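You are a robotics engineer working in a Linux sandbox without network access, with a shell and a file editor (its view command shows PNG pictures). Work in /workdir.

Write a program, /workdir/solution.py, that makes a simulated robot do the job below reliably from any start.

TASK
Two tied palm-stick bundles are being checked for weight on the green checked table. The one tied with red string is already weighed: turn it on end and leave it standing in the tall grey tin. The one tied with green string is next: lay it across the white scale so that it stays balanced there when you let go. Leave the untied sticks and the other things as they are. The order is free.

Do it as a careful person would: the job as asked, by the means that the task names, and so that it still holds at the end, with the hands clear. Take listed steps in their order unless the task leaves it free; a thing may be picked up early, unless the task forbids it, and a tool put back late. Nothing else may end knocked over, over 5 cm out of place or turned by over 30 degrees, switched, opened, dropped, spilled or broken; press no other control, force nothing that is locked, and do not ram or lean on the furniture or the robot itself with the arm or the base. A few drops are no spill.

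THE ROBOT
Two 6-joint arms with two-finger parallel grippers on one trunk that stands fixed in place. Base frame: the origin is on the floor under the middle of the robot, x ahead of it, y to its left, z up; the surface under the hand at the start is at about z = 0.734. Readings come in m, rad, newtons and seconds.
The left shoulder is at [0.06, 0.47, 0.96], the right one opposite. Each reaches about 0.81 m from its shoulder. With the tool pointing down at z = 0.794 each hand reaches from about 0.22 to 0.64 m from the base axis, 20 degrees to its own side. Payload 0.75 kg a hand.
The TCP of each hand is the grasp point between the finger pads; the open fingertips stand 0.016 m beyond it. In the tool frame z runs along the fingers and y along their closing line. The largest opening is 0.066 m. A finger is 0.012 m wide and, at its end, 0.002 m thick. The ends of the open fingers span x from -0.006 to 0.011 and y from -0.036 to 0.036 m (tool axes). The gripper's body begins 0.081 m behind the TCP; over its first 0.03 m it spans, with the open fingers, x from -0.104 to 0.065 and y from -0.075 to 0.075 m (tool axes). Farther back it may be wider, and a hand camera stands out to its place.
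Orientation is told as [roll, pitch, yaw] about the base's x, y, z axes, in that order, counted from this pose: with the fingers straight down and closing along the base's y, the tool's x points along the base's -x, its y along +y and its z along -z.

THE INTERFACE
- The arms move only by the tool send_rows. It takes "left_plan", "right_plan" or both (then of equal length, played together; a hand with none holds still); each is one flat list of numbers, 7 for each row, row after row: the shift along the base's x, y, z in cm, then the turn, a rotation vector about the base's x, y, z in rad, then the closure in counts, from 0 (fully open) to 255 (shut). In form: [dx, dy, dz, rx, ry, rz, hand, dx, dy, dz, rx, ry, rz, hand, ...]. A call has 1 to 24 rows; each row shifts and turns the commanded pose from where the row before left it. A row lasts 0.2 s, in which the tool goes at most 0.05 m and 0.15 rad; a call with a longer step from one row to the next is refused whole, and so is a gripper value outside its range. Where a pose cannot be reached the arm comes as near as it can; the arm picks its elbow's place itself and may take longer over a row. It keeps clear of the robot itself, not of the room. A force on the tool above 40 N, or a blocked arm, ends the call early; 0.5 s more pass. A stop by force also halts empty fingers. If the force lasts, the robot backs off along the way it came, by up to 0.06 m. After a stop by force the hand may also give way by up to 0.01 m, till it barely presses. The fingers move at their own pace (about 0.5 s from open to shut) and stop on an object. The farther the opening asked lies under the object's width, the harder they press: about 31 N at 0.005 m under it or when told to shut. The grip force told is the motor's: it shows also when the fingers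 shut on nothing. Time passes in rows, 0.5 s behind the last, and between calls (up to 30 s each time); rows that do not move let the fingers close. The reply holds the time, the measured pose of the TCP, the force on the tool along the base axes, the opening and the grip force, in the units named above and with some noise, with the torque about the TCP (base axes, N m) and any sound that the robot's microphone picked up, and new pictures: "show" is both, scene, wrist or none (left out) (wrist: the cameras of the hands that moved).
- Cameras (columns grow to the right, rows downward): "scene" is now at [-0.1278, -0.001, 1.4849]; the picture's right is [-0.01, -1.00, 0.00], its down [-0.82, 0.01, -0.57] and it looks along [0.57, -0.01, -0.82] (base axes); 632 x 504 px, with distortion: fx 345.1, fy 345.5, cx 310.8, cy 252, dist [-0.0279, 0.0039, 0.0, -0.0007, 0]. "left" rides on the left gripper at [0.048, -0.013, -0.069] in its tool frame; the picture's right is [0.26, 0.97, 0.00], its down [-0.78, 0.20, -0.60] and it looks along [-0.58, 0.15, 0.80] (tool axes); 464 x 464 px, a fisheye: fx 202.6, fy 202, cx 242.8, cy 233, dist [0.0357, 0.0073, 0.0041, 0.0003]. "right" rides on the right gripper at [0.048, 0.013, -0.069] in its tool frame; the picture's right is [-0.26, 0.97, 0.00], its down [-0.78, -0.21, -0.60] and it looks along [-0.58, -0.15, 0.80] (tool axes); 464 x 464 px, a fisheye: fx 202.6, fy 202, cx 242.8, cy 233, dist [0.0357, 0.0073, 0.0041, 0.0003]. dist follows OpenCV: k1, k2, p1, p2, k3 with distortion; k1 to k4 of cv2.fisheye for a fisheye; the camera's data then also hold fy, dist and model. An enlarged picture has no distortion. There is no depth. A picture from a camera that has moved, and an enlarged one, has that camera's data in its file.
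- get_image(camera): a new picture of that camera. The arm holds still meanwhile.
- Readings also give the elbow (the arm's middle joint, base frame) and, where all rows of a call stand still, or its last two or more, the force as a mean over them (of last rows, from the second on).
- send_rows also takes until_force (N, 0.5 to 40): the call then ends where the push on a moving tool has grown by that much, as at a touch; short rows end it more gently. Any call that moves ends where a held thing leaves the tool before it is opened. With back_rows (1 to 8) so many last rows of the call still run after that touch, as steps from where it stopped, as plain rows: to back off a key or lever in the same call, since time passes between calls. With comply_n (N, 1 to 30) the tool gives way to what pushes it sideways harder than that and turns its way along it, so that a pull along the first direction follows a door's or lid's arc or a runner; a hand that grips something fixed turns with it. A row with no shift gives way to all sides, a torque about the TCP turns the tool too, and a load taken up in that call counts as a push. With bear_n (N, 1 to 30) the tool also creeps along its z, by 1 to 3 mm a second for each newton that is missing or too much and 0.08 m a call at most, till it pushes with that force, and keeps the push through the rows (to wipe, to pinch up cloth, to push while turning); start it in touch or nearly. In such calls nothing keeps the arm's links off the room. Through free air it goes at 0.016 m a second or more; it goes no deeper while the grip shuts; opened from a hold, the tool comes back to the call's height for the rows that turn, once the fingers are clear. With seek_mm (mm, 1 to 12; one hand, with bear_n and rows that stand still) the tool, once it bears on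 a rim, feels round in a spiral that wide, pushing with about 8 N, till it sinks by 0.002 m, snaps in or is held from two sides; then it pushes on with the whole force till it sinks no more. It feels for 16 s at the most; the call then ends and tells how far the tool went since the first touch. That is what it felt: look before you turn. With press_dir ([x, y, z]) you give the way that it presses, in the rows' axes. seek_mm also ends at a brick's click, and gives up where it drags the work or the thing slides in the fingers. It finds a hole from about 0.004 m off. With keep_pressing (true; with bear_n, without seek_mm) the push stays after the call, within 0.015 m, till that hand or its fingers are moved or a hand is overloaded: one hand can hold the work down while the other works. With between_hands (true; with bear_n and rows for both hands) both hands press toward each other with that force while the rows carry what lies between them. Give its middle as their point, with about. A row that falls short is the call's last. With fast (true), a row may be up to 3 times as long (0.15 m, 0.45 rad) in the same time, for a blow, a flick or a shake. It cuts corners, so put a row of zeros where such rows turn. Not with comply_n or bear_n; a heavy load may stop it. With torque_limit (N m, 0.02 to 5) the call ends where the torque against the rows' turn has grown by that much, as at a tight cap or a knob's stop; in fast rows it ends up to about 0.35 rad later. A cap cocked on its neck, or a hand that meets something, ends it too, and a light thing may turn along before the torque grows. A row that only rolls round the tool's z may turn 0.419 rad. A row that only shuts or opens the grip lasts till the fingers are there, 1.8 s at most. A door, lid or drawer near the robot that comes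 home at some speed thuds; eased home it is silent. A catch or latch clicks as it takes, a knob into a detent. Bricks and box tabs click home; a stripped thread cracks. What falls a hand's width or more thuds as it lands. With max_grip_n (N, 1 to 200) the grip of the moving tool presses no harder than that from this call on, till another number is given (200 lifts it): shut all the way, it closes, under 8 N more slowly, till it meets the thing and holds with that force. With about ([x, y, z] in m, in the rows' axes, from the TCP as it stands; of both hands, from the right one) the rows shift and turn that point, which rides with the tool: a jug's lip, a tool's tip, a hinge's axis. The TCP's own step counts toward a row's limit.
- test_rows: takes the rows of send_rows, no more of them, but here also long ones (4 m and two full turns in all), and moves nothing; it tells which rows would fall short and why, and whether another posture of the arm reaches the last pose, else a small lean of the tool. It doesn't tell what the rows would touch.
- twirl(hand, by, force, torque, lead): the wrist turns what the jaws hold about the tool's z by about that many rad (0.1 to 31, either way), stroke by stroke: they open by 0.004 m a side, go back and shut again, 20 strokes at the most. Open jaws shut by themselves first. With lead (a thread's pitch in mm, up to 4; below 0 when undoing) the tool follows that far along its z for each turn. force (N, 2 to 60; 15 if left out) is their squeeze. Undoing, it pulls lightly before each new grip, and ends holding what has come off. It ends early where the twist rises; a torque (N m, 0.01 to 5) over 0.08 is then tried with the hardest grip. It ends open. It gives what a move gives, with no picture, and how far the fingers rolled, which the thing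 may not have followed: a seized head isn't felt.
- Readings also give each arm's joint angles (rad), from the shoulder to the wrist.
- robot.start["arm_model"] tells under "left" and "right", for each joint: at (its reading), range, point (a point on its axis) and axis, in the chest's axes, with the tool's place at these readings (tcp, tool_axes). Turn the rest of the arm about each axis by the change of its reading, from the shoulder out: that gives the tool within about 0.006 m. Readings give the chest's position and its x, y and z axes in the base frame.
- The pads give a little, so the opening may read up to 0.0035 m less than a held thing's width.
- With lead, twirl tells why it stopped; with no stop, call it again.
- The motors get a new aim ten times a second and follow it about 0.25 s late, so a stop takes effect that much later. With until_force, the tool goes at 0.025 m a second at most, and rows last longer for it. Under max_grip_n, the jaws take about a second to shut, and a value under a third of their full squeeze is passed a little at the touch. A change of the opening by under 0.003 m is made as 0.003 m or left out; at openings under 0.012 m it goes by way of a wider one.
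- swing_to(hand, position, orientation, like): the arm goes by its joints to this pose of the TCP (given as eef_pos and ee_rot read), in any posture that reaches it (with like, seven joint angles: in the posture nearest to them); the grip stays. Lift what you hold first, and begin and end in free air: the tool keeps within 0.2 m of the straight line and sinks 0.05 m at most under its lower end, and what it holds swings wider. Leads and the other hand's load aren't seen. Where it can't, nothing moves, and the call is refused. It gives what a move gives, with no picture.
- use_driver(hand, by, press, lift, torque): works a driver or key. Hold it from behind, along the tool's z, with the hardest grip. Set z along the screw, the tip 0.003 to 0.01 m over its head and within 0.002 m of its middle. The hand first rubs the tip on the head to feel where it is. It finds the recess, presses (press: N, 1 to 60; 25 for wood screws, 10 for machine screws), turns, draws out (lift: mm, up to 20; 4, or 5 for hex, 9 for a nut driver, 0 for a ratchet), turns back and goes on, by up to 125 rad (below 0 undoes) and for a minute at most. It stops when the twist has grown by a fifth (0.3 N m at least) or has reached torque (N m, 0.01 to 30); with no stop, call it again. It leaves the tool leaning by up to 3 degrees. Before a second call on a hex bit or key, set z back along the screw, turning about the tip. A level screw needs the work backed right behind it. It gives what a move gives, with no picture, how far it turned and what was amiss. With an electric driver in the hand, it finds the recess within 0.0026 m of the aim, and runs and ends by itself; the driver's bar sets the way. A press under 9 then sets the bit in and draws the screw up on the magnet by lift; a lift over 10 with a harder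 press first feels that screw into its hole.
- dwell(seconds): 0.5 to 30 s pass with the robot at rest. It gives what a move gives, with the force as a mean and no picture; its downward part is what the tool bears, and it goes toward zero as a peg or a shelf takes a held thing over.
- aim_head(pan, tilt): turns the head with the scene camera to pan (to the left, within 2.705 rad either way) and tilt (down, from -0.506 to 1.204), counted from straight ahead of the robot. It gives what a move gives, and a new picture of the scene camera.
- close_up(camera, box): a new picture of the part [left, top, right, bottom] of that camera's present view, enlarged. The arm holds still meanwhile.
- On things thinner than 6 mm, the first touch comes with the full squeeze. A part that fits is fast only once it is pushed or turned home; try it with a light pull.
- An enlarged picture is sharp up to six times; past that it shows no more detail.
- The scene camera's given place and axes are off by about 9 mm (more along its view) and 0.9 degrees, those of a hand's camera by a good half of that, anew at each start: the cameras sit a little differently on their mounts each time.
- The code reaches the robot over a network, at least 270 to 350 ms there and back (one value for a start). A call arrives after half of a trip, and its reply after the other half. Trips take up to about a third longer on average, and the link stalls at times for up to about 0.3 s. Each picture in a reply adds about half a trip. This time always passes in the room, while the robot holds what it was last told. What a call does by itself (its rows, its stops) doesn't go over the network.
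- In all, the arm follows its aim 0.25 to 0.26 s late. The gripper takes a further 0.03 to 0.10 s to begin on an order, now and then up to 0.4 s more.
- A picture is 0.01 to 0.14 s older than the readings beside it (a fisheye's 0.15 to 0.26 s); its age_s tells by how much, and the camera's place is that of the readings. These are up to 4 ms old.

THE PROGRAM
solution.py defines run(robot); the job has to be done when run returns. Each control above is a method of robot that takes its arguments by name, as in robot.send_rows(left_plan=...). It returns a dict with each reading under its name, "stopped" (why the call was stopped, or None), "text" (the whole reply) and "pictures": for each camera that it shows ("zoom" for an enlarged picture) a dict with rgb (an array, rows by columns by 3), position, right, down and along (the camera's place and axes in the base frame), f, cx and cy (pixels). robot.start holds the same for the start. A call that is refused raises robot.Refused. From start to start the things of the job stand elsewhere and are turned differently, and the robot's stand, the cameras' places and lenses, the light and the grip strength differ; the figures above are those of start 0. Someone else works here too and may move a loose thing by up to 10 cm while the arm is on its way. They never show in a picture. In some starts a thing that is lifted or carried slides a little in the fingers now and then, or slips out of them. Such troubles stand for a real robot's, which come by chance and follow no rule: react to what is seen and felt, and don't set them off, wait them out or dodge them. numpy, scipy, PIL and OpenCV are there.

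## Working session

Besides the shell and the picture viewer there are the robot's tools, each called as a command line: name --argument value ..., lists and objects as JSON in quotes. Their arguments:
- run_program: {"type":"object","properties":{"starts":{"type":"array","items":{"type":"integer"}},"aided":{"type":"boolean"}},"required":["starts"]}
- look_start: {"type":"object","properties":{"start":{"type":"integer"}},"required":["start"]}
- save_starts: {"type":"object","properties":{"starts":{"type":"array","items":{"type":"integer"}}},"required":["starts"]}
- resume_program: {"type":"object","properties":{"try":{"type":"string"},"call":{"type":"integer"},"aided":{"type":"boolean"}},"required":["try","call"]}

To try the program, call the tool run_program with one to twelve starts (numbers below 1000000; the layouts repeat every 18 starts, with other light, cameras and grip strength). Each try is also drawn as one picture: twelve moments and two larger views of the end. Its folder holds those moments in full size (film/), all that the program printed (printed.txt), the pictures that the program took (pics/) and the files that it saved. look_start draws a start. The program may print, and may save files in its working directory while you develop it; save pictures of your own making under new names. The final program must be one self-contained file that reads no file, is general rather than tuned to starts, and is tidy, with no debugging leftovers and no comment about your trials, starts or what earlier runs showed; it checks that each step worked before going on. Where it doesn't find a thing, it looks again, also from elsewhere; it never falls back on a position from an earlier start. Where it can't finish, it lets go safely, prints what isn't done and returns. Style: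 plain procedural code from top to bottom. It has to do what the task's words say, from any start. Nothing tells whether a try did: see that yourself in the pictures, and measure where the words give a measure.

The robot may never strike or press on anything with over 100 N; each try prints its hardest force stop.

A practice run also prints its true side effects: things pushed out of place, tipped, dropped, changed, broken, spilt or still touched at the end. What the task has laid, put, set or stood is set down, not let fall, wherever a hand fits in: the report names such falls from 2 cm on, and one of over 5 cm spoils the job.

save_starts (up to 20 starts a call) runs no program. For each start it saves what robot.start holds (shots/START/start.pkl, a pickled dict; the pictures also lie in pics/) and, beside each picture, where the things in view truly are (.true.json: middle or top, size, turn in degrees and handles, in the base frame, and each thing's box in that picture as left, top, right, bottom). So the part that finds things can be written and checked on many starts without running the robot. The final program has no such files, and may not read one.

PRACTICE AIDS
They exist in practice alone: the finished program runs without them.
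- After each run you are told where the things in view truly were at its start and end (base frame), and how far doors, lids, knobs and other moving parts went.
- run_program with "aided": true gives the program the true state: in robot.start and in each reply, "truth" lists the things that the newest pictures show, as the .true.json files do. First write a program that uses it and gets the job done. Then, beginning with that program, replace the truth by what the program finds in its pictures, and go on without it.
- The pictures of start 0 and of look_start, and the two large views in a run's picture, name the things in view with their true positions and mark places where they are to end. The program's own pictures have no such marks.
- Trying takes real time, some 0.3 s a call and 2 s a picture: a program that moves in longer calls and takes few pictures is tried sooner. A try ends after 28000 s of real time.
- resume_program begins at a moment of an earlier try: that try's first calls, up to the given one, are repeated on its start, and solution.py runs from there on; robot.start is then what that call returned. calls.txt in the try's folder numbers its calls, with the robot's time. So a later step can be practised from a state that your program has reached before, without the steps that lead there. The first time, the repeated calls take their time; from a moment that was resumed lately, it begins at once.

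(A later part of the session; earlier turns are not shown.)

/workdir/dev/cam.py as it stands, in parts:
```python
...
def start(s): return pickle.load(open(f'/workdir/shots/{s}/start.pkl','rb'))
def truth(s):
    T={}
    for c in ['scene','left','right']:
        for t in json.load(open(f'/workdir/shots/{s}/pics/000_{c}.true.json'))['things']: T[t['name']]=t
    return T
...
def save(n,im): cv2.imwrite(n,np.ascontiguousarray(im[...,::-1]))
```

```bash
cd /workdir/dev; cat > p1_head.py <<'E'
"""Stand the red-tied bundle in the tin, then lay the green-tied bundle across the scale.

A bundle's pose is (butt, frame): the middle of its cut end, and a matrix whose columns point
along the sticks, across the fan and out of the fan's flat side.
"""
import cv2
import numpy as np
from scipy.ndimage import map_coordinates
from scipy.optimize import least_squares, minimize
from scipy.spatial.transform import Rotation

X, Y, Z = np.eye(3)
DEG = np.pi / 180

# The things, in metres. Places on a bundle are counted from its butt.
TABLE_Z = 0.74
PAN_Z = TABLE_Z + 0.018
SCALE_HALF = np.array([0.11, 0.085])
TARE_BUTTON = np.array([-0.086, -0.055])
TIN_RADIUS = 0.049
TIN_DEPTH = 0.187
RIM_Z = TABLE_Z + 0.19
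LENGTH = 0.48
AXIS_HEIGHT = 0.017
BALANCE_AT = 0.20
TIE_AT = 0.068
TIE_RADIUS = 0.019

# The hand, in its tool frame.
FINGERS_DOWN = np.diag([-1.0, 1.0, -1.0])
CAMERA_TO_BUTT = np.diag([1.0, -1.0, -1.0])
FINGERTIP_OUTLINE = np.array([[0.0109, 0.0469, -0.005], [0.008, 0.0338, 0.016],
                              [-0.0016, 0.034, 0.016], [-0.0099, 0.0367, -0.005]])


# ---------------------------------------------------------------- geometry

def unit(v):
    return v / np.linalg.norm(v, axis=-1, keepdims=True)


def turn(vector):
    return Rotation.from_rotvec(vector).as_matrix()


def turn_between(a, b):
    return Rotation.from_matrix(b @ a.T).as_rotvec()


def heading(v):
    return np.arctan2(v[1], v[0])


def half_width(s):
    return np.maximum(0.016, 0.0095 + 0.0665 * s)


def half_thickness(s):
    return np.interp(s, [0.1, 0.4], [0.016, 0.012])


def tool_pose(reply, hand):
    tilt = Rotation.from_euler("xyz", reply[hand + "_ee_rot"]).as_matrix()
    return np.array(reply[hand + "_eef_pos"]), tilt @ FINGERS_DOWN

E
cat > p2_see.py <<'E'

# ---------------------------------------------------------------- seeing

def project(view, points):
    """Pixels (column, row) of points in the base frame."""
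    d = points - view["position"]
    x, y, z = d @ view["right"], d @ view["down"], d @ view["along"]
    k = view.get("dist", np.zeros(5))
    if view.get("model") == "fisheye":
        r = np.hypot(x, y) + 1e-9
        t = np.arctan2(r, z)
        gain = t * (1 + k[0] * t ** 2 + k[1] * t ** 4 + k[2] * t ** 6 + k[3] * t ** 8) / r
        u, v = x * gain, y * gain
    else:
        u, v = x / np.maximum(z, 1e-3), y / np.maximum(z, 1e-3)
        r2 = np.minimum(u * u + v * v, 3)
        gain = 1 + k[0] * r2 + k[1] * r2 ** 2 + k[4] * r2 ** 3
        u, v = (u * gain + 2 * k[2] * u * v + k[3] * (r2 + 2 * u * u),
                v * gain + 2 * k[3] * u * v + k[2] * (r2 + 2 * v * v))
    return np.stack([view["cx"] + view["f"] * u, view["cy"] + view.get("fy", view["f"]) * v], -1)


def sample(view, layer, points):
    """A layer's values where the points show; 0 outside the picture."""
    pixels = project(view, points)
    return map_coordinates(view[layer], [pixels[..., 1], pixels[..., 0]], order=1)


def plane_grid(middle, half, z, step):
    offsets = np.arange(-half, half, step)
    x, y = np.meshgrid(middle[0] + offsets, middle[1] + offsets, indexing="ij")
    return np.stack([x, y, np.full_like(x, z)], -1)


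def log_colours(picture):
    return np.log(cv2.GaussianBlur(picture["rgb"].astype(np.float32), (0, 0), 0.8) + 6)


def colour_cast(picture):
    """How far a camera's colours are off, judged by the green cloth."""
    pixels = project(picture, plane_grid([0.6, 0.1], 0.3, TABLE_Z, 0.005)).reshape(-1, 2).T[::-1]
    r, g, b = (map_coordinates(c, pixels, order=1) for c in np.moveaxis(log_colours(picture), -1, 0))
    cloth = g > np.percentile(g, 90) - 0.6
    cloth &= r - g <= np.median((r - g)[cloth])
    return np.array([np.median((r - g)[cloth]) + 0.12, 0, np.median((b - g)[cloth]) + 0.07])


def make_view(picture, cast):
    """The picture's camera data with one layer for each colour that matters."""
    r, g, b = np.moveaxis(log_colours(picture) - cast, -1, 0)
    top = np.maximum(r, g)
    lit = np.clip((top - np.percentile(top, 85) + 1.35) / 0.3, 0, 1)
    return dict(picture, light=g, lit=lit,
                wood=np.clip((r - b - 0.2) / 0.22, 0, 1),
                red=(r - g > 0.42) * (g - b < 0.75 * (r - g) - 0.1) * (r > 3.8) * 1.0,
                green=(g - r > 0.1) * (g - b > 0.35) * (g > 3.8) * 1.0,
                cloth=np.clip((g - r - 0.02) / 0.06, 0, 1) * (g - b < 0.25) * lit)


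def camera_offset(view, position, axes):
    """Where a hand's camera truly sits, from its open fingertips: a shift in the tool frame."""
    share = np.linspace(0.15, 0.85, 6)[:, None]
    points, outward = [], []
    for side in (-1, 1):
        corners = position + (FINGERTIP_OUTLINE * [1, side, 1]) @ axes.T
        for a, b in zip(corners, corners[1:]):
            normal = unit(np.cross(b - a, a - view["position"]))
            points += list(a + share * (b - a))
            outward += [normal * np.sign(normal @ (a - corners.mean(0)))] * len(share)
    points, outward = np.array(points), np.array(outward)

    def contrast(shifts, gap):
        at = points - (shifts @ axes.T)[..., None, :]
        step = sample(view, "light", at + gap * outward) - sample(view, "light", at - gap * outward)
        return np.tanh(step / 0.9).mean(-1)

    span = np.arange(-0.018, 0.0181, 0.0015)
    shifts = np.stack(np.meshgrid(span, span, span), -1).reshape(-1, 3)
    best = shifts[np.argmax(contrast(shifts, 0.0012))]
    best = minimize(lambda shift: -contrast(shift, 0.0006), best, method="Nelder-Mead",
                    options={"initial_simplex": best + 0.001 * np.eye(4, 3), "xatol": 1e-4}).x
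    return best if contrast(best, 0.0012) > 0.5 else None


def step_position(profiles, inner, outer):
    """For each profile: the index at which it drops most sharply, and by how much."""
    kernel = np.r_[np.full(inner, 1 / inner), np.full(outer, -1 / outer)]
    drops = np.lib.stride_tricks.sliding_window_view(profiles, inner + outer, axis=-1) @ kernel
    return drops.argmax(-1) + inner - 0.5, drops.max(-1)


def search_bundle(view, colour, z):
    """The rough pose of the bundle with a tie of this colour lying anywhere on the table."""
    grid = plane_grid([0.62, 0.1], 0.65, z, 0.003)
    ties = cv2.morphologyEx((sample(view, colour, grid) > 0.4).astype(np.uint8), cv2.MORPH_CLOSE, np.ones((3, 3)))
    ties = cv2.morphologyEx(ties, cv2.MORPH_OPEN, np.ones((5, 5)))
    count, labels, stats, _ = cv2.connectedComponentsWithStats(ties)
    s = np.arange(0.02, 0.38, 0.01)[:, None]
    inside = np.stack(np.broadcast_arrays(s - TIE_AT, half_width(s) * [-0.6, 0, 0.6], 0), -1).reshape(-1, 3)
    beside = np.stack(np.broadcast_arrays(s - TIE_AT, (half_width(s) + 0.014) * [-1, 1], 0), -1).reshape(-1, 3)
    frames = turn(np.arange(0, 360, 1.5)[:, None] * DEG * Z)

    def woodiness(tie, pattern):
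        points = tie + pattern @ frames.transpose(0, 2, 1)
        lit = sample(view, "lit", points)
        return (sample(view, "wood", points) * lit).sum(-1) / np.maximum(lit.sum(-1), 0.5 * len(pattern))

    best, pose = 0.55, None
    for label in range(1, count):
        if 30 < stats[label, cv2.CC_STAT_AREA] < 900:
            tie = grid[labels == label].mean(0)
            scores = woodiness(tie, inside) - 0.55 * woodiness(tie, beside)
            if scores.max() > best:
                best, frame = scores.max(), frames[scores.argmax()]
                pose = tie - TIE_AT * frame[:, 0], frame
    return pose


def tie_pixel(view, colour, near):
    """The middle of the tie that shows next to a point, without its loose ends."""
    size = view["f"] * TIE_RADIUS / np.linalg.norm(near - view["position"])
    wide, narrow = (cv2.getStructuringElement(cv2.MORPH_ELLIPSE, (int(size * k) | 1,) * 2) for k in (0.3, 0.55))
    mask = cv2.morphologyEx(view[colour].astype(np.uint8), cv2.MORPH_CLOSE, wide)
    _, _, stats, middles = cv2.connectedComponentsWithStats(cv2.morphologyEx(mask, cv2.MORPH_OPEN, narrow))
    away = np.linalg.norm(middles - project(view, near), axis=1)
    fits = [i for i in range(1, len(stats)) if 0.4 < stats[i, cv2.CC_STAT_AREA] / size ** 2 < 9
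            and away[i] < 2.5 * size + 0.05 * view["f"]]
    return middles[min(fits, key=lambda i: away[i])] if fits else None


def silhouette(view, pose, s):
    """For places along a bundle: its middle, the way to its edge as seen, and how far that is."""
    butt, frame = pose
    middles = butt + s[:, None] * frame[:, 0]
    toward = view["position"] - butt
    toward -= (toward @ frame[:, 0]) * frame[:, 0]
    sideways = unit(np.cross(toward, frame[:, 0]))
    wide, deep = (np.hypot(half_width(s) * (v @ frame[:, 1]), half_thickness(s) * (v @ frame[:, 2]))
                  for v in (sideways, unit(toward)))
    return middles, sideways, wide / np.sqrt(np.maximum(1 - deep ** 2 / (toward @ toward), 0.5)), unit(toward)


def fit_bundle(view, colour, guess, anchor, slack):
    """Fit a bundle's outline and tie to a picture, or return None.

    slack tells how far the guess may be off at the place `anchor`: along, across and up (m),
    then in slope and in heading (rad).
    """
    tie = tie_pixel(view, colour, guess[0] + TIE_AT * guess[1][:, 0])
    if tie is None:
        return None
    stations = np.tile(np.r_[0.012, 0.024, 0.036, np.arange(0.1, 0.33, 0.008)], 2)
    sides = np.repeat([-1, 1], len(stations) // 2)

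    def posed(x):
        frame = guess[1] @ turn([0, x[3], x[4]])
        return guess[0] + guess[1] @ (x[:3] + anchor * X) - anchor * frame[:, 0], frame

    def misfit(x, edges, s, side):
        butt, frame = pose = posed(x)
        middles, sideways, widths, toward = silhouette(view, pose, s)
        off = project(view, butt + TIE_AT * frame[:, 0] + 0.7 * TIE_RADIUS * toward) - tie
        gaps = ((edges - view["position"]) * np.cross(
            frame[:, 0], unit(middles + (side * widths)[:, None] * sideways - view["position"]))).sum(-1)
        gaps /= np.linalg.norm(np.cross(frame[:, 0], unit(edges - view["position"])), axis=-1)
        gaps /= 0.0006 + np.linalg.norm(edges - view["position"], axis=-1) / view["f"]
        return np.r_[x / slack, off / [1.5, 1.5], np.sign(gaps) * np.sqrt(np.log1p(gaps ** 2))]

    x = least_squares(misfit, np.zeros(5), x_scale=slack, args=(np.zeros((0, 3)), stations[:0], sides[:0])).x
    for reach in (0.02, 0.01, 0.005):
        middles, sideways, widths, _ = silhouette(view, posed(x), stations)
        offsets = widths[:, None] + np.arange(-reach - 0.006, reach + 0.004, 0.0002)
        across = sides[:, None] * sideways
        index, drop = step_position(sample(view, "wood", middles[:, None] + offsets[..., None] * across[:, None]), 30, 20)
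        edges = middles + (offsets[:, 0] + 0.0002 * index)[:, None] * across
        good = (drop > 0.45) & (sample(view, "lit", edges + 0.004 * across) > 0.5)
        good &= sample(view, "green", edges - 0.002 * across) < 0.1
        if min(good[sides < 0].sum(), good[sides > 0].sum()) < 7:
            return None
        fit = least_squares(misfit, x, x_scale=slack, args=(edges[good], stations[good], sides[good]))
        x = fit.x
    view["dev"] = dict(edges=edges[good], s=stations[good], side=sides[good], res=fit.fun, tie=tie, x=x)
    return posed(x) if np.median(np.abs(fit.fun[7:])) < 0.9 else None


def find_scale(view, near, reach):
    """The scale's middle and frame (x away from its display), or None."""
    step = 0.004
    grid = plane_grid(near, reach + 0.17, PAN_Z, step)
    seen = sample(view, "lit", grid) * (1 - sample(view, "wood", grid))
    white = np.clip(sample(view, "light", grid) - np.median(sample(view, "light", grid)[seen > 0.5]), -0.15, 0.25) / 0.5
    white = (seen * (white + 0.5 - sample(view, "cloth", grid))).astype(np.float32)
    patch = plane_grid([0, 0], 0.162, 0, step) + [step / 2, step / 2, 0]

    def outside(points):
        corner = np.abs(points[..., :2]) - SCALE_HALF + 0.02
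        return np.linalg.norm(np.maximum(corner, 0), axis=-1) + np.minimum(corner.max(-1), 0) - 0.02

    best, found = 0.2, None
    for yaw in np.arange(-90, 90, 3) * DEG:
        distance = outside(patch @ turn(yaw * Z))
        inner, outer = (distance < 0) & (distance > -0.035), (distance > 0) & (distance < 0.025)
        scores = cv2.filter2D(white, -1, inner / inner.sum() - outer / outer.sum(), borderType=cv2.BORDER_CONSTANT)
        scores[np.linalg.norm(grid[..., :2] - near[:2], axis=-1) > reach] = 0
        if scores.max() > best:
            best, found = scores.max(), (grid.reshape(-1, 3)[scores.argmax()], turn(yaw * Z))
    view["dev_scale"] = best
    return found


def find_tin(view, near, reach):
    """The middle of the tin's mouth, a dark disc at the height of its rim, or None."""
    step = 0.003
    grid = plane_grid(near, reach + 0.08, RIM_Z, step)
    dark = np.clip((np.percentile(view["light"], 85) - sample(view, "light", grid) - 0.6) / 0.6, 0, 1)
    radius = np.linalg.norm(plane_grid([step / 2, step / 2], 0.0735, 0, step), axis=-1)
    disc, ring = radius < 0.9 * TIN_RADIUS, (radius > 1.1 * TIN_RADIUS) & (radius < 1.45 * TIN_RADIUS)
    scores = cv2.filter2D(dark.astype(np.float32), -1, disc / disc.sum() - ring / ring.sum())
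    scores[np.linalg.norm(grid[..., :2] - near[:2], axis=-1) > reach] = 0
    view["dev_tin"] = scores.max()
    return grid.reshape(-1, 3)[scores.argmax()] if scores.max() > 0.45 else None

E
cat > t1.py <<'E'
exec(open('p1_head.py').read()+open('p2_see.py').read())
import cam, pickle, time
np.set_printoptions(precision=3,suppress=True,linewidth=200)
T=pickle.load(open('/tmp/T.pkl','rb')); tiles=[]
for s in range(18):
    d=cam.start(s); tr=cam.truth(s)
    for i,h in enumerate(('left','right')):
        p=d['pictures'][h]; v=make_view(p,colour_cast(p)); pos,R=tool_pose(d,h)
        t0=time.time(); o=camera_offset(v,pos,R)
        print(s,h,colour_cast(p),None if o is None else o*1000,T[2*s+i]*1000,round(time.time()-t0,2))
        if o is None: o=np.zeros(3)
        for sy in (-1,1):
            uv=project(v,pos+(FINGERTIP_OUTLINE*[1,sy,1]-o)@R.T); c=uv[1:3].mean(0).round().astype(int)
            tile=cv2.resize(p['rgb'][c[1]-30:c[1]+30,c[0]-30:c[0]+30],None,fx=2.5,fy=2.5,interpolation=cv2.INTER_CUBIC)
            cv2.polylines(tile,[(((uv-c+30.5)*2.5-0.5)*16).astype(np.int32)],False,(255,0,255),1,cv2.LINE_AA,4); tiles.append(tile)
cam.save('/tmp/a.png',np.vstack([np.hstack(tiles[i:i+12]) for i in range(0,72,12)]))
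E
python3 t1.py
```

```text
0 left [0.003 0.    0.019] [ 0.559  1.749 -6.277] [ 0.516  1.325 -4.178] 0.2
0 right [0.031 0.    0.001] [-0.887 -2.794 -0.115] [-0.709 -3.486  1.66 ] 0.12
1 left [-0.055  0.     0.026] [ 2.448 -4.375 -4.743] [ 2.298 -4.647 -2.54 ] 0.13
1 right [-0.012  0.     0.021] [1.341 2.677 2.645] [1.716 1.945 4.04 ] 0.11
2 left [-0.015  0.    -0.029] [1.445 3.645 0.902] [1.339 3.285 2.942] 0.1
2 right [-0.002  0.    -0.035] [-0.527 -0.114 -5.845] [-0.335 -0.793 -3.621] 0.11
3 left [0.04 0.   0.03] [-12.038  -0.908   1.794] [-12.036  -1.206   4.223] 0.11
3 right [0.012 0.    0.019] [-1.005 -5.051 -5.896] [-4.475 -3.427  3.728] 0.11
4 left [-0.015  0.     0.01 ] [-7.507  3.178  7.225] [-7.692  2.738  8.609] 0.1
4 right [-0.026  0.    -0.018] [-6.583  1.12  -1.738] [-6.042  0.613  0.112] 0.11
5 left [-0.058  0.     0.012] [-9.209  0.457  4.661] [-8.795  0.065  6.51 ] 0.11
5 right [-0.028  0.    -0.004] [-2.065 -1.184  5.287] [-1.816 -1.897  6.707] 0.11
6 left [ 0.033  0.    -0.023] [-1.972 -1.822  3.319] [-2.109 -2.14   5.6  ] 0.11
6 right [ 0.118  0.    -0.083] [ 1.702 -1.294  2.804] [-3.588  0.975 14.57 ] 0.11
7 left [ 0.009  0.    -0.052] [-0.516  6.158 -1.487] [-0.306  5.722 -0.05 ] 0.11
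7 right [ 0.009  0.    -0.023] [ 4.849  2.967 -1.088] [5.205 1.933 0.365] 0.1
8 left [0.004 0.    0.002] [-1.804  0.697 13.928] [-2.11   0.406 15.721] 0.11
8 right [-0.002  0.    -0.008] [-1.124  1.007 -7.226] [-0.685  0.424 -6.152] 0.11
9 left [ 0.01   0.    -0.008] [ 5.366  1.778 -7.748] [ 5.3    1.26  -5.103] 0.11
9 right [ 0.043  0.    -0.061] [  7.035 -10.81   -8.546] [  7.408 -11.574  -6.395] 0.1
10 left [-0.017  0.     0.023] [-2.595 -0.669 -2.458] [-2.622 -0.891 -0.238] 0.11
10 right [ 0.03   0.    -0.012] [-1.198  3.539 -5.028] [-0.806  2.752 -2.823] 0.11
11 left [-0.02  0.    0.01] [2.507 4.201 4.787] [2.391 3.76  6.664] 0.11
11 right [ 0.001  0.    -0.002] [ 3.02  -0.731 -6.384] [ 3.363 -1.432 -4.733] 0.1
12 left [0.01  0.    0.015] [-1.952 -2.652  0.553] [-2.169 -2.855  3.075] 0.11
12 right [ 0.01   0.    -0.005] [-0.923  3.641 -2.407] [-0.634  2.778 -0.543] 0.11
13 left [0.041 0.    0.011] [ 5.99  -2.636 -1.261] [ 5.799 -2.994  0.973] 0.11
13 right [-0.013  0.     0.023] [ 3.799 -2.011 -8.01 ] [ 1.484 -1.555 -0.655] 0.12
14 left [ 0.028  0.    -0.009] [ 3.281 -3.035 -7.111] [ 3.282 -3.227 -4.569] 0.11
14 right [ 0.014  0.    -0.02 ] [-2.248  1.623 -1.27 ] [-1.904  0.87   0.98 ] 0.11
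15 left [ 0.025  0.    -0.041] [ 5.784 -0.665 -3.276] [ 5.316 -0.998 -0.621] 0.12
15 right [ 0.046  0.    -0.06 ] [ -2.883  -0.435 -16.251] [ -2.724  -1.122 -13.788] 0.11
16 left [ 0.012  0.    -0.037] [ 5.261 -0.73  -1.876] [ 5.104 -1.136  0.197] 0.12
16 right [ 0.032  0.    -0.024] [ 2.065 -0.618 -0.421] [ 2.164 -1.368  0.917] 0.11
17 left [ 0.041  0.    -0.071] [-3.051  2.729 -2.1  ] [-3.062  2.306 -0.008] 0.11
17 right [ 0.022  0.    -0.042] [ 2.681  3.301 -1.336] [2.886 2.584 0.881] 0.11
```

View /tmp/a.png

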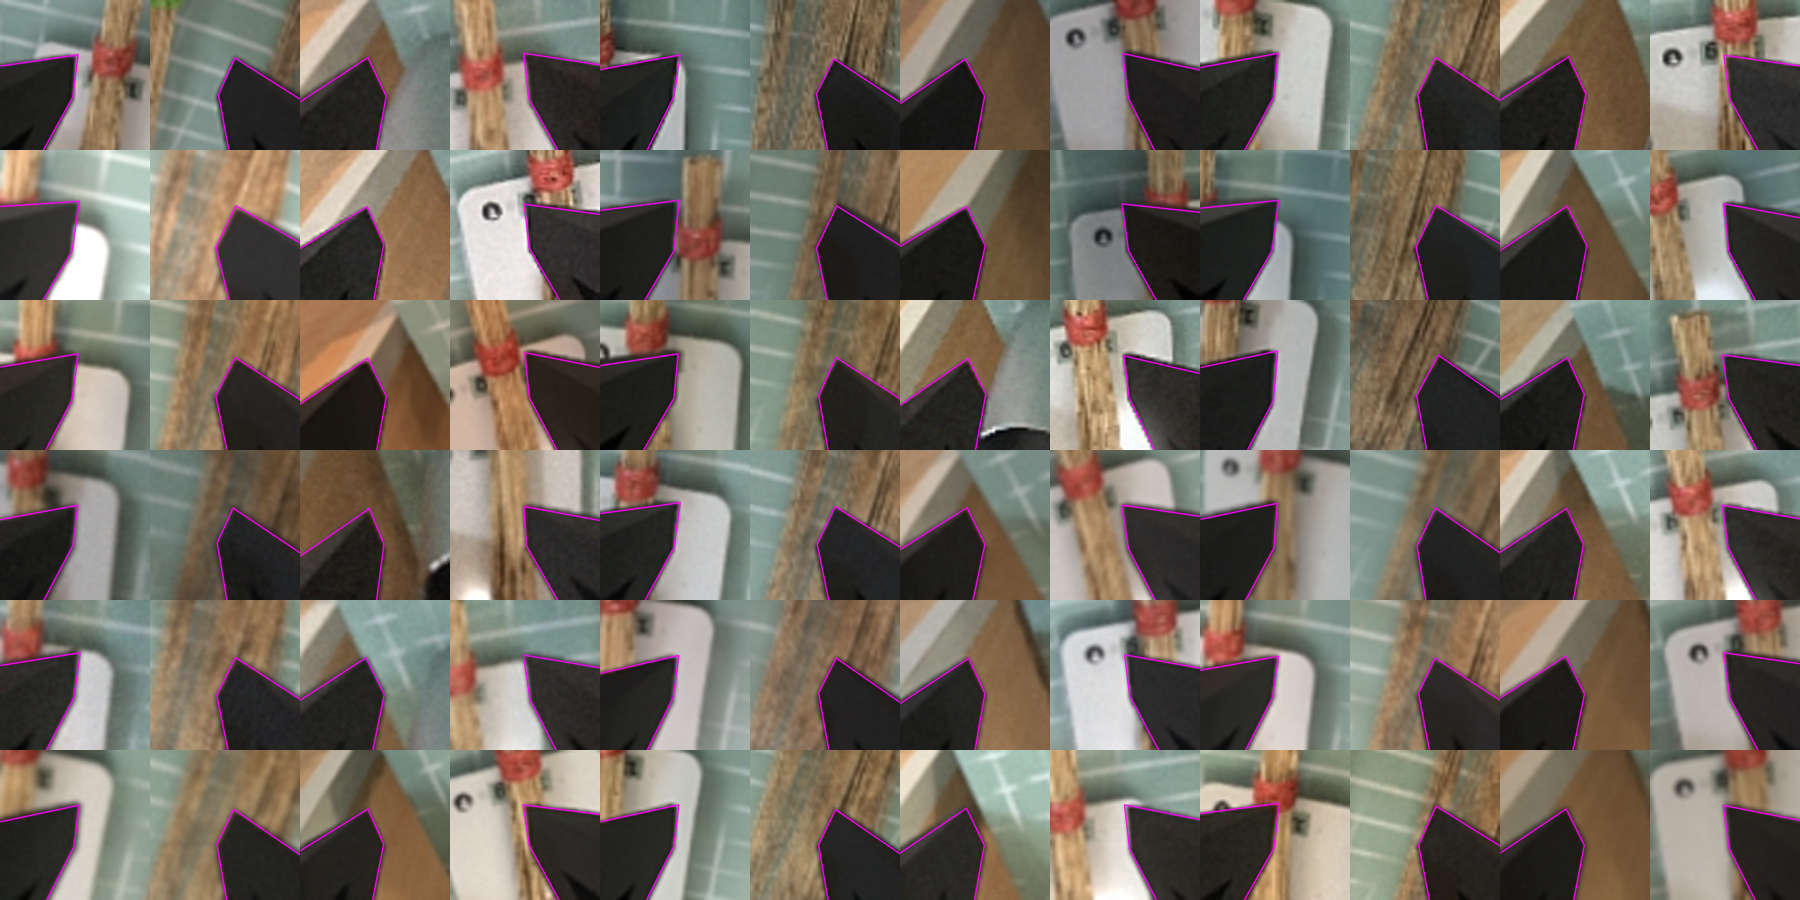

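```bash
cd /workdir; ls -la . dev runs; cat dev/p1_head.py; cat dev/p2_see.py
```

```text
.:
total 36
drwxr-xr-x  7 agent agent 4096 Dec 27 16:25 .
drwxr-xr-x 22 root  root  4096 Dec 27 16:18 ..
drwxr-xr-x  2 agent agent 4096 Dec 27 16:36 dev
drwxr-xr-x  2 agent agent 4096 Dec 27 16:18 pics
drwxr-xr-x  4 agent agent 4096 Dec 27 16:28 runs
drwxr-xr-x 20 agent agent 4096 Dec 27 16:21 shots
-rw-r--r--  1 agent agent 4288 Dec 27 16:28 solution.py
drwxr-xr-x  3 agent agent 4096 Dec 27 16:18 start0

dev:
total 72
drwxr-xr-x 2 agent agent  4096 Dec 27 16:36 .
drwxr-xr-x 7 agent agent  4096 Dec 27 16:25 ..
-rw-r--r-- 1 agent agent  2761 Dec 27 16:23 cam.py
-rw-r--r-- 1 agent agent   973 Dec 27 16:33 col.py
-rw-r--r-- 1 agent agent  1457 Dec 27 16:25 e1.py
-rw-r--r-- 1 agent agent  1666 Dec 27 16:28 e2.py
-rw-r--r-- 1 agent agent  2049 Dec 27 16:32 fing.py
-rw-r--r-- 1 agent agent  1299 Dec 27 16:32 fing2.py
-rw-r--r-- 1 agent agent   768 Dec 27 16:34 fr.py
-rw-r--r-- 1 agent agent  1038 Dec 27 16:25 kin.py
-rw-r--r-- 1 agent agent  2622 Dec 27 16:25 lib0.py
-rw-r--r-- 1 agent agent   764 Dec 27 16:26 mont.py
-rw-r--r-- 1 agent agent  1750 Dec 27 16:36 p1_head.py
-rw-r--r-- 1 agent agent 11556 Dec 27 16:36 p2_see.py
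-rw-r--r-- 1 agent agent   780 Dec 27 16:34 prof.py
-rw-r--r-- 1 agent agent  1026 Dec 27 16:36 t1.py

runs:
total 16
drwxr-xr-x 4 agent agent 4096 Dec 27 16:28 .
drwxr-xr-x 7 agent agent 4096 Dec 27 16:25 ..
drwxr-xr-x 4 agent agent 4096 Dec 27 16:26 002_start0
drwxr-xr-x 4 agent agent 4096 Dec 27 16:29 003_start0
"""Stand the red-tied bundle in the tin, then lay the green-tied bundle across the scale.

A bundle's pose is (butt, frame): the middle of its cut end, and a matrix whose columns point
along the sticks, across the fan and out of the fan's flat side.
"""
import cv2
import numpy as np
from scipy.ndimage import map_coordinates
from scipy.optimize import least_squares, minimize
from scipy.spatial.transform import Rotation

X, Y, Z = np.eye(3)
DEG = np.pi / 180

# The things, in metres. Places on a bundle are counted from its butt.
TABLE_Z = 0.74
PAN_Z = TABLE_Z + 0.018
SCALE_HALF = np.array([0.11, 0.085])
TARE_BUTTON = np.array([-0.086, -0.055])
TIN_RADIUS = 0.049
TIN_DEPTH = 0.187
RIM_Z = TABLE_Z + 0.19
LENGTH = 0.48
AXIS_HEIGHT = 0.017
BALANCE_AT = 0.20
TIE_AT = 0.068
TIE_RADIUS = 0.019

# The hand, in its tool frame.
FINGERS_DOWN = np.diag([-1.0, 1.0, -1.0])
CAMERA_TO_BUTT = np.diag([1.0, -1.0, -1.0])
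FINGERTIP_OUTLINE = np.array([[0.0109, 0.0469, -0.005], [0.008, 0.0338, 0.016],
                              [-0.0016, 0.034, 0.016], [-0.0099, 0.0367, -0.005]])


# ---------------------------------------------------------------- geometry

def unit(v):
    return v / np.linalg.norm(v, axis=-1, keepdims=True)


def turn(vector):
    return Rotation.from_rotvec(vector).as_matrix()


def turn_between(a, b):
    return Rotation.from_matrix(b @ a.T).as_rotvec()


def heading(v):
    return np.arctan2(v[1], v[0])


def half_width(s):
    return np.maximum(0.016, 0.0095 + 0.0665 * s)


def half_thickness(s):
    return np.interp(s, [0.1, 0.4], [0.016, 0.012])


def tool_pose(reply, hand):
    tilt = Rotation.from_euler("xyz", reply[hand + "_ee_rot"]).as_matrix()
    return np.array(reply[hand + "_eef_pos"]), tilt @ FINGERS_DOWN


# ---------------------------------------------------------------- seeing

def project(view, points):
    """Pixels (column, row) of points in the base frame."""
    d = points - view["position"]
    x, y, z = d @ view["right"], d @ view["down"], d @ view["along"]
    k = view.get("dist", np.zeros(5))
    if view.get("model") == "fisheye":
        r = np.hypot(x, y) + 1e-9
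        t = np.arctan2(r, z)
        gain = t * (1 + k[0] * t ** 2 + k[1] * t ** 4 + k[2] * t ** 6 + k[3] * t ** 8) / r
        u, v = x * gain, y * gain
    else:
        u, v = x / np.maximum(z, 1e-3), y / np.maximum(z, 1e-3)
        r2 = np.minimum(u * u + v * v, 3)
        gain = 1 + k[0] * r2 + k[1] * r2 ** 2 + k[4] * r2 ** 3
        u, v = (u * gain + 2 * k[2] * u * v + k[3] * (r2 + 2 * u * u),
                v * gain + 2 * k[3] * u * v + k[2] * (r2 + 2 * v * v))
    return np.stack([view["cx"] + view["f"] * u, view["cy"] + view.get("fy", view["f"]) * v], -1)


def sample(view, layer, points):
    """A layer's values where the points show; 0 outside the picture."""
    pixels = project(view, points)
    return map_coordinates(view[layer], [pixels[..., 1], pixels[..., 0]], order=1)


def plane_grid(middle, half, z, step):
    offsets = np.arange(-half, half, step)
    x, y = np.meshgrid(middle[0] + offsets, middle[1] + offsets, indexing="ij")
    return np.stack([x, y, np.full_like(x, z)], -1)


def log_colours(picture):
    return np.log(cv2.GaussianBlur(picture["rgb"].astype(np.float32), (0, 0), 0.8) + 6)


def colour_cast(picture):
    """How far a camera's colours are off, judged by the green cloth."""
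    pixels = project(picture, plane_grid([0.6, 0.1], 0.3, TABLE_Z, 0.005)).reshape(-1, 2).T[::-1]
    r, g, b = (map_coordinates(c, pixels, order=1) for c in np.moveaxis(log_colours(picture), -1, 0))
    cloth = g > np.percentile(g, 90) - 0.6
    cloth &= r - g <= np.median((r - g)[cloth])
    return np.array([np.median((r - g)[cloth]) + 0.12, 0, np.median((b - g)[cloth]) + 0.07])


def make_view(picture, cast):
    """The picture's camera data with one layer for each colour that matters."""
    r, g, b = np.moveaxis(log_colours(picture) - cast, -1, 0)
    top = np.maximum(r, g)
    lit = np.clip((top - np.percentile(top, 85) + 1.35) / 0.3, 0, 1)
    return dict(picture, light=g, lit=lit,
                wood=np.clip((r - b - 0.2) / 0.22, 0, 1),
                red=(r - g > 0.42) * (g - b < 0.75 * (r - g) - 0.1) * (r > 3.8) * 1.0,
                green=(g - r > 0.1) * (g - b > 0.35) * (g > 3.8) * 1.0,
                cloth=np.clip((g - r - 0.02) / 0.06, 0, 1) * (g - b < 0.25) * lit)


def camera_offset(view, position, axes):
    """Where a hand's camera truly sits, from its open fingertips: a shift in the tool frame."""
    share = np.linspace(0.15, 0.85, 6)[:, None]
    points, outward = [], []
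    for side in (-1, 1):
        corners = position + (FINGERTIP_OUTLINE * [1, side, 1]) @ axes.T
        for a, b in zip(corners, corners[1:]):
            normal = unit(np.cross(b - a, a - view["position"]))
            points += list(a + share * (b - a))
            outward += [normal * np.sign(normal @ (a - corners.mean(0)))] * len(share)
    points, outward = np.array(points), np.array(outward)

    def contrast(shifts, gap):
        at = points - (shifts @ axes.T)[..., None, :]
        step = sample(view, "light", at + gap * outward) - sample(view, "light", at - gap * outward)
        return np.tanh(step / 0.9).mean(-1)

    span = np.arange(-0.018, 0.0181, 0.0015)
    shifts = np.stack(np.meshgrid(span, span, span), -1).reshape(-1, 3)
    best = shifts[np.argmax(contrast(shifts, 0.0012))]
    best = minimize(lambda shift: -contrast(shift, 0.0006), best, method="Nelder-Mead",
                    options={"initial_simplex": best + 0.001 * np.eye(4, 3), "xatol": 1e-4}).x
    return best if contrast(best, 0.0012) > 0.5 else None


def step_position(profiles, inner, outer):
    """For each profile: the index at which it drops most sharply, and by how much."""
    kernel = np.r_[np.full(inner, 1 / inner), np.full(outer, -1 / outer)]
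    drops = np.lib.stride_tricks.sliding_window_view(profiles, inner + outer, axis=-1) @ kernel
    return drops.argmax(-1) + inner - 0.5, drops.max(-1)


def search_bundle(view, colour, z):
    """The rough pose of the bundle with a tie of this colour lying anywhere on the table."""
    grid = plane_grid([0.62, 0.1], 0.65, z, 0.003)
    ties = cv2.morphologyEx((sample(view, colour, grid) > 0.4).astype(np.uint8), cv2.MORPH_CLOSE, np.ones((3, 3)))
    ties = cv2.morphologyEx(ties, cv2.MORPH_OPEN, np.ones((5, 5)))
    count, labels, stats, _ = cv2.connectedComponentsWithStats(ties)
    s = np.arange(0.02, 0.38, 0.01)[:, None]
    inside = np.stack(np.broadcast_arrays(s - TIE_AT, half_width(s) * [-0.6, 0, 0.6], 0), -1).reshape(-1, 3)
    beside = np.stack(np.broadcast_arrays(s - TIE_AT, (half_width(s) + 0.014) * [-1, 1], 0), -1).reshape(-1, 3)
    frames = turn(np.arange(0, 360, 1.5)[:, None] * DEG * Z)

    def woodiness(tie, pattern):
        points = tie + pattern @ frames.transpose(0, 2, 1)
        lit = sample(view, "lit", points)
        return (sample(view, "wood", points) * lit).sum(-1) / np.maximum(lit.sum(-1), 0.5 * len(pattern))

    best, pose = 0.55, None
    for label in range(1, count):
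        if 30 < stats[label, cv2.CC_STAT_AREA] < 900:
            tie = grid[labels == label].mean(0)
            scores = woodiness(tie, inside) - 0.55 * woodiness(tie, beside)
            if scores.max() > best:
                best, frame = scores.max(), frames[scores.argmax()]
                pose = tie - TIE_AT * frame[:, 0], frame
    return pose


def tie_pixel(view, colour, near):
    """The middle of the tie that shows next to a point, without its loose ends."""
    size = view["f"] * TIE_RADIUS / np.linalg.norm(near - view["position"])
    wide, narrow = (cv2.getStructuringElement(cv2.MORPH_ELLIPSE, (int(size * k) | 1,) * 2) for k in (0.3, 0.55))
    mask = cv2.morphologyEx(view[colour].astype(np.uint8), cv2.MORPH_CLOSE, wide)
    _, _, stats, middles = cv2.connectedComponentsWithStats(cv2.morphologyEx(mask, cv2.MORPH_OPEN, narrow))
    away = np.linalg.norm(middles - project(view, near), axis=1)
    fits = [i for i in range(1, len(stats)) if 0.4 < stats[i, cv2.CC_STAT_AREA] / size ** 2 < 9
            and away[i] < 2.5 * size + 0.05 * view["f"]]
    return middles[min(fits, key=lambda i: away[i])] if fits else None


def silhouette(view, pose, s):
    """For places along a bundle: its middle, the way to its edge as seen, and how far that is."""
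    butt, frame = pose
    middles = butt + s[:, None] * frame[:, 0]
    toward = view["position"] - butt
    toward -= (toward @ frame[:, 0]) * frame[:, 0]
    sideways = unit(np.cross(toward, frame[:, 0]))
    wide, deep = (np.hypot(half_width(s) * (v @ frame[:, 1]), half_thickness(s) * (v @ frame[:, 2]))
                  for v in (sideways, unit(toward)))
    return middles, sideways, wide / np.sqrt(np.maximum(1 - deep ** 2 / (toward @ toward), 0.5)), unit(toward)


def fit_bundle(view, colour, guess, anchor, slack):
    """Fit a bundle's outline and tie to a picture, or return None.

    slack tells how far the guess may be off at the place `anchor`: along, across and up (m),
    then in slope and in heading (rad).
    """
    tie = tie_pixel(view, colour, guess[0] + TIE_AT * guess[1][:, 0])
    if tie is None:
        return None
    stations = np.tile(np.r_[0.012, 0.024, 0.036, np.arange(0.1, 0.33, 0.008)], 2)
    sides = np.repeat([-1, 1], len(stations) // 2)

    def posed(x):
        frame = guess[1] @ turn([0, x[3], x[4]])
        return guess[0] + guess[1] @ (x[:3] + anchor * X) - anchor * frame[:, 0], frame

    def misfit(x, edges, s, side):
        butt, frame = pose = posed(x)
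        middles, sideways, widths, toward = silhouette(view, pose, s)
        off = project(view, butt + TIE_AT * frame[:, 0] + 0.7 * TIE_RADIUS * toward) - tie
        gaps = ((edges - view["position"]) * np.cross(
            frame[:, 0], unit(middles + (side * widths)[:, None] * sideways - view["position"]))).sum(-1)
        gaps /= np.linalg.norm(np.cross(frame[:, 0], unit(edges - view["position"])), axis=-1)
        gaps /= 0.0006 + np.linalg.norm(edges - view["position"], axis=-1) / view["f"]
        return np.r_[x / slack, off / [1.5, 1.5], np.sign(gaps) * np.sqrt(np.log1p(gaps ** 2))]

    x = least_squares(misfit, np.zeros(5), x_scale=slack, args=(np.zeros((0, 3)), stations[:0], sides[:0])).x
    for reach in (0.02, 0.01, 0.005):
        middles, sideways, widths, _ = silhouette(view, posed(x), stations)
        offsets = widths[:, None] + np.arange(-reach - 0.006, reach + 0.004, 0.0002)
        across = sides[:, None] * sideways
        index, drop = step_position(sample(view, "wood", middles[:, None] + offsets[..., None] * across[:, None]), 30, 20)
        edges = middles + (offsets[:, 0] + 0.0002 * index)[:, None] * across
        good = (drop > 0.45) & (sample(view, "lit", edges + 0.004 * across) > 0.5)
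        good &= sample(view, "green", edges - 0.002 * across) < 0.1
        if min(good[sides < 0].sum(), good[sides > 0].sum()) < 7:
            return None
        fit = least_squares(misfit, x, x_scale=slack, args=(edges[good], stations[good], sides[good]))
        x = fit.x
    view["dev"] = dict(edges=edges[good], s=stations[good], side=sides[good], res=fit.fun, tie=tie, x=x)
    return posed(x) if np.median(np.abs(fit.fun[7:])) < 0.9 else None


def find_scale(view, near, reach):
    """The scale's middle and frame (x away from its display), or None."""
    step = 0.004
    grid = plane_grid(near, reach + 0.17, PAN_Z, step)
    seen = sample(view, "lit", grid) * (1 - sample(view, "wood", grid))
    white = np.clip(sample(view, "light", grid) - np.median(sample(view, "light", grid)[seen > 0.5]), -0.15, 0.25) / 0.5
    white = (seen * (white + 0.5 - sample(view, "cloth", grid))).astype(np.float32)
    patch = plane_grid([0, 0], 0.162, 0, step) + [step / 2, step / 2, 0]

    def outside(points):
        corner = np.abs(points[..., :2]) - SCALE_HALF + 0.02
        return np.linalg.norm(np.maximum(corner, 0), axis=-1) + np.minimum(corner.max(-1), 0) - 0.02

    best, found = 0.2, None
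    for yaw in np.arange(-90, 90, 3) * DEG:
        distance = outside(patch @ turn(yaw * Z))
        inner, outer = (distance < 0) & (distance > -0.035), (distance > 0) & (distance < 0.025)
        scores = cv2.filter2D(white, -1, inner / inner.sum() - outer / outer.sum(), borderType=cv2.BORDER_CONSTANT)
        scores[np.linalg.norm(grid[..., :2] - near[:2], axis=-1) > reach] = 0
        if scores.max() > best:
            best, found = scores.max(), (grid.reshape(-1, 3)[scores.argmax()], turn(yaw * Z))
    view["dev_scale"] = best
    return found


def find_tin(view, near, reach):
    """The middle of the tin's mouth, a dark disc at the height of its rim, or None."""
    step = 0.003
    grid = plane_grid(near, reach + 0.08, RIM_Z, step)
    dark = np.clip((np.percentile(view["light"], 85) - sample(view, "light", grid) - 0.6) / 0.6, 0, 1)
    radius = np.linalg.norm(plane_grid([step / 2, step / 2], 0.0735, 0, step), axis=-1)
    disc, ring = radius < 0.9 * TIN_RADIUS, (radius > 1.1 * TIN_RADIUS) & (radius < 1.45 * TIN_RADIUS)
    scores = cv2.filter2D(dark.astype(np.float32), -1, disc / disc.sum() - ring / ring.sum())
    scores[np.linalg.norm(grid[..., :2] - near[:2], axis=-1) > reach] = 0
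    view["dev_tin"] = scores.max()
    return grid.reshape(-1, 3)[scores.argmax()] if scores.max() > 0.45 else None
```

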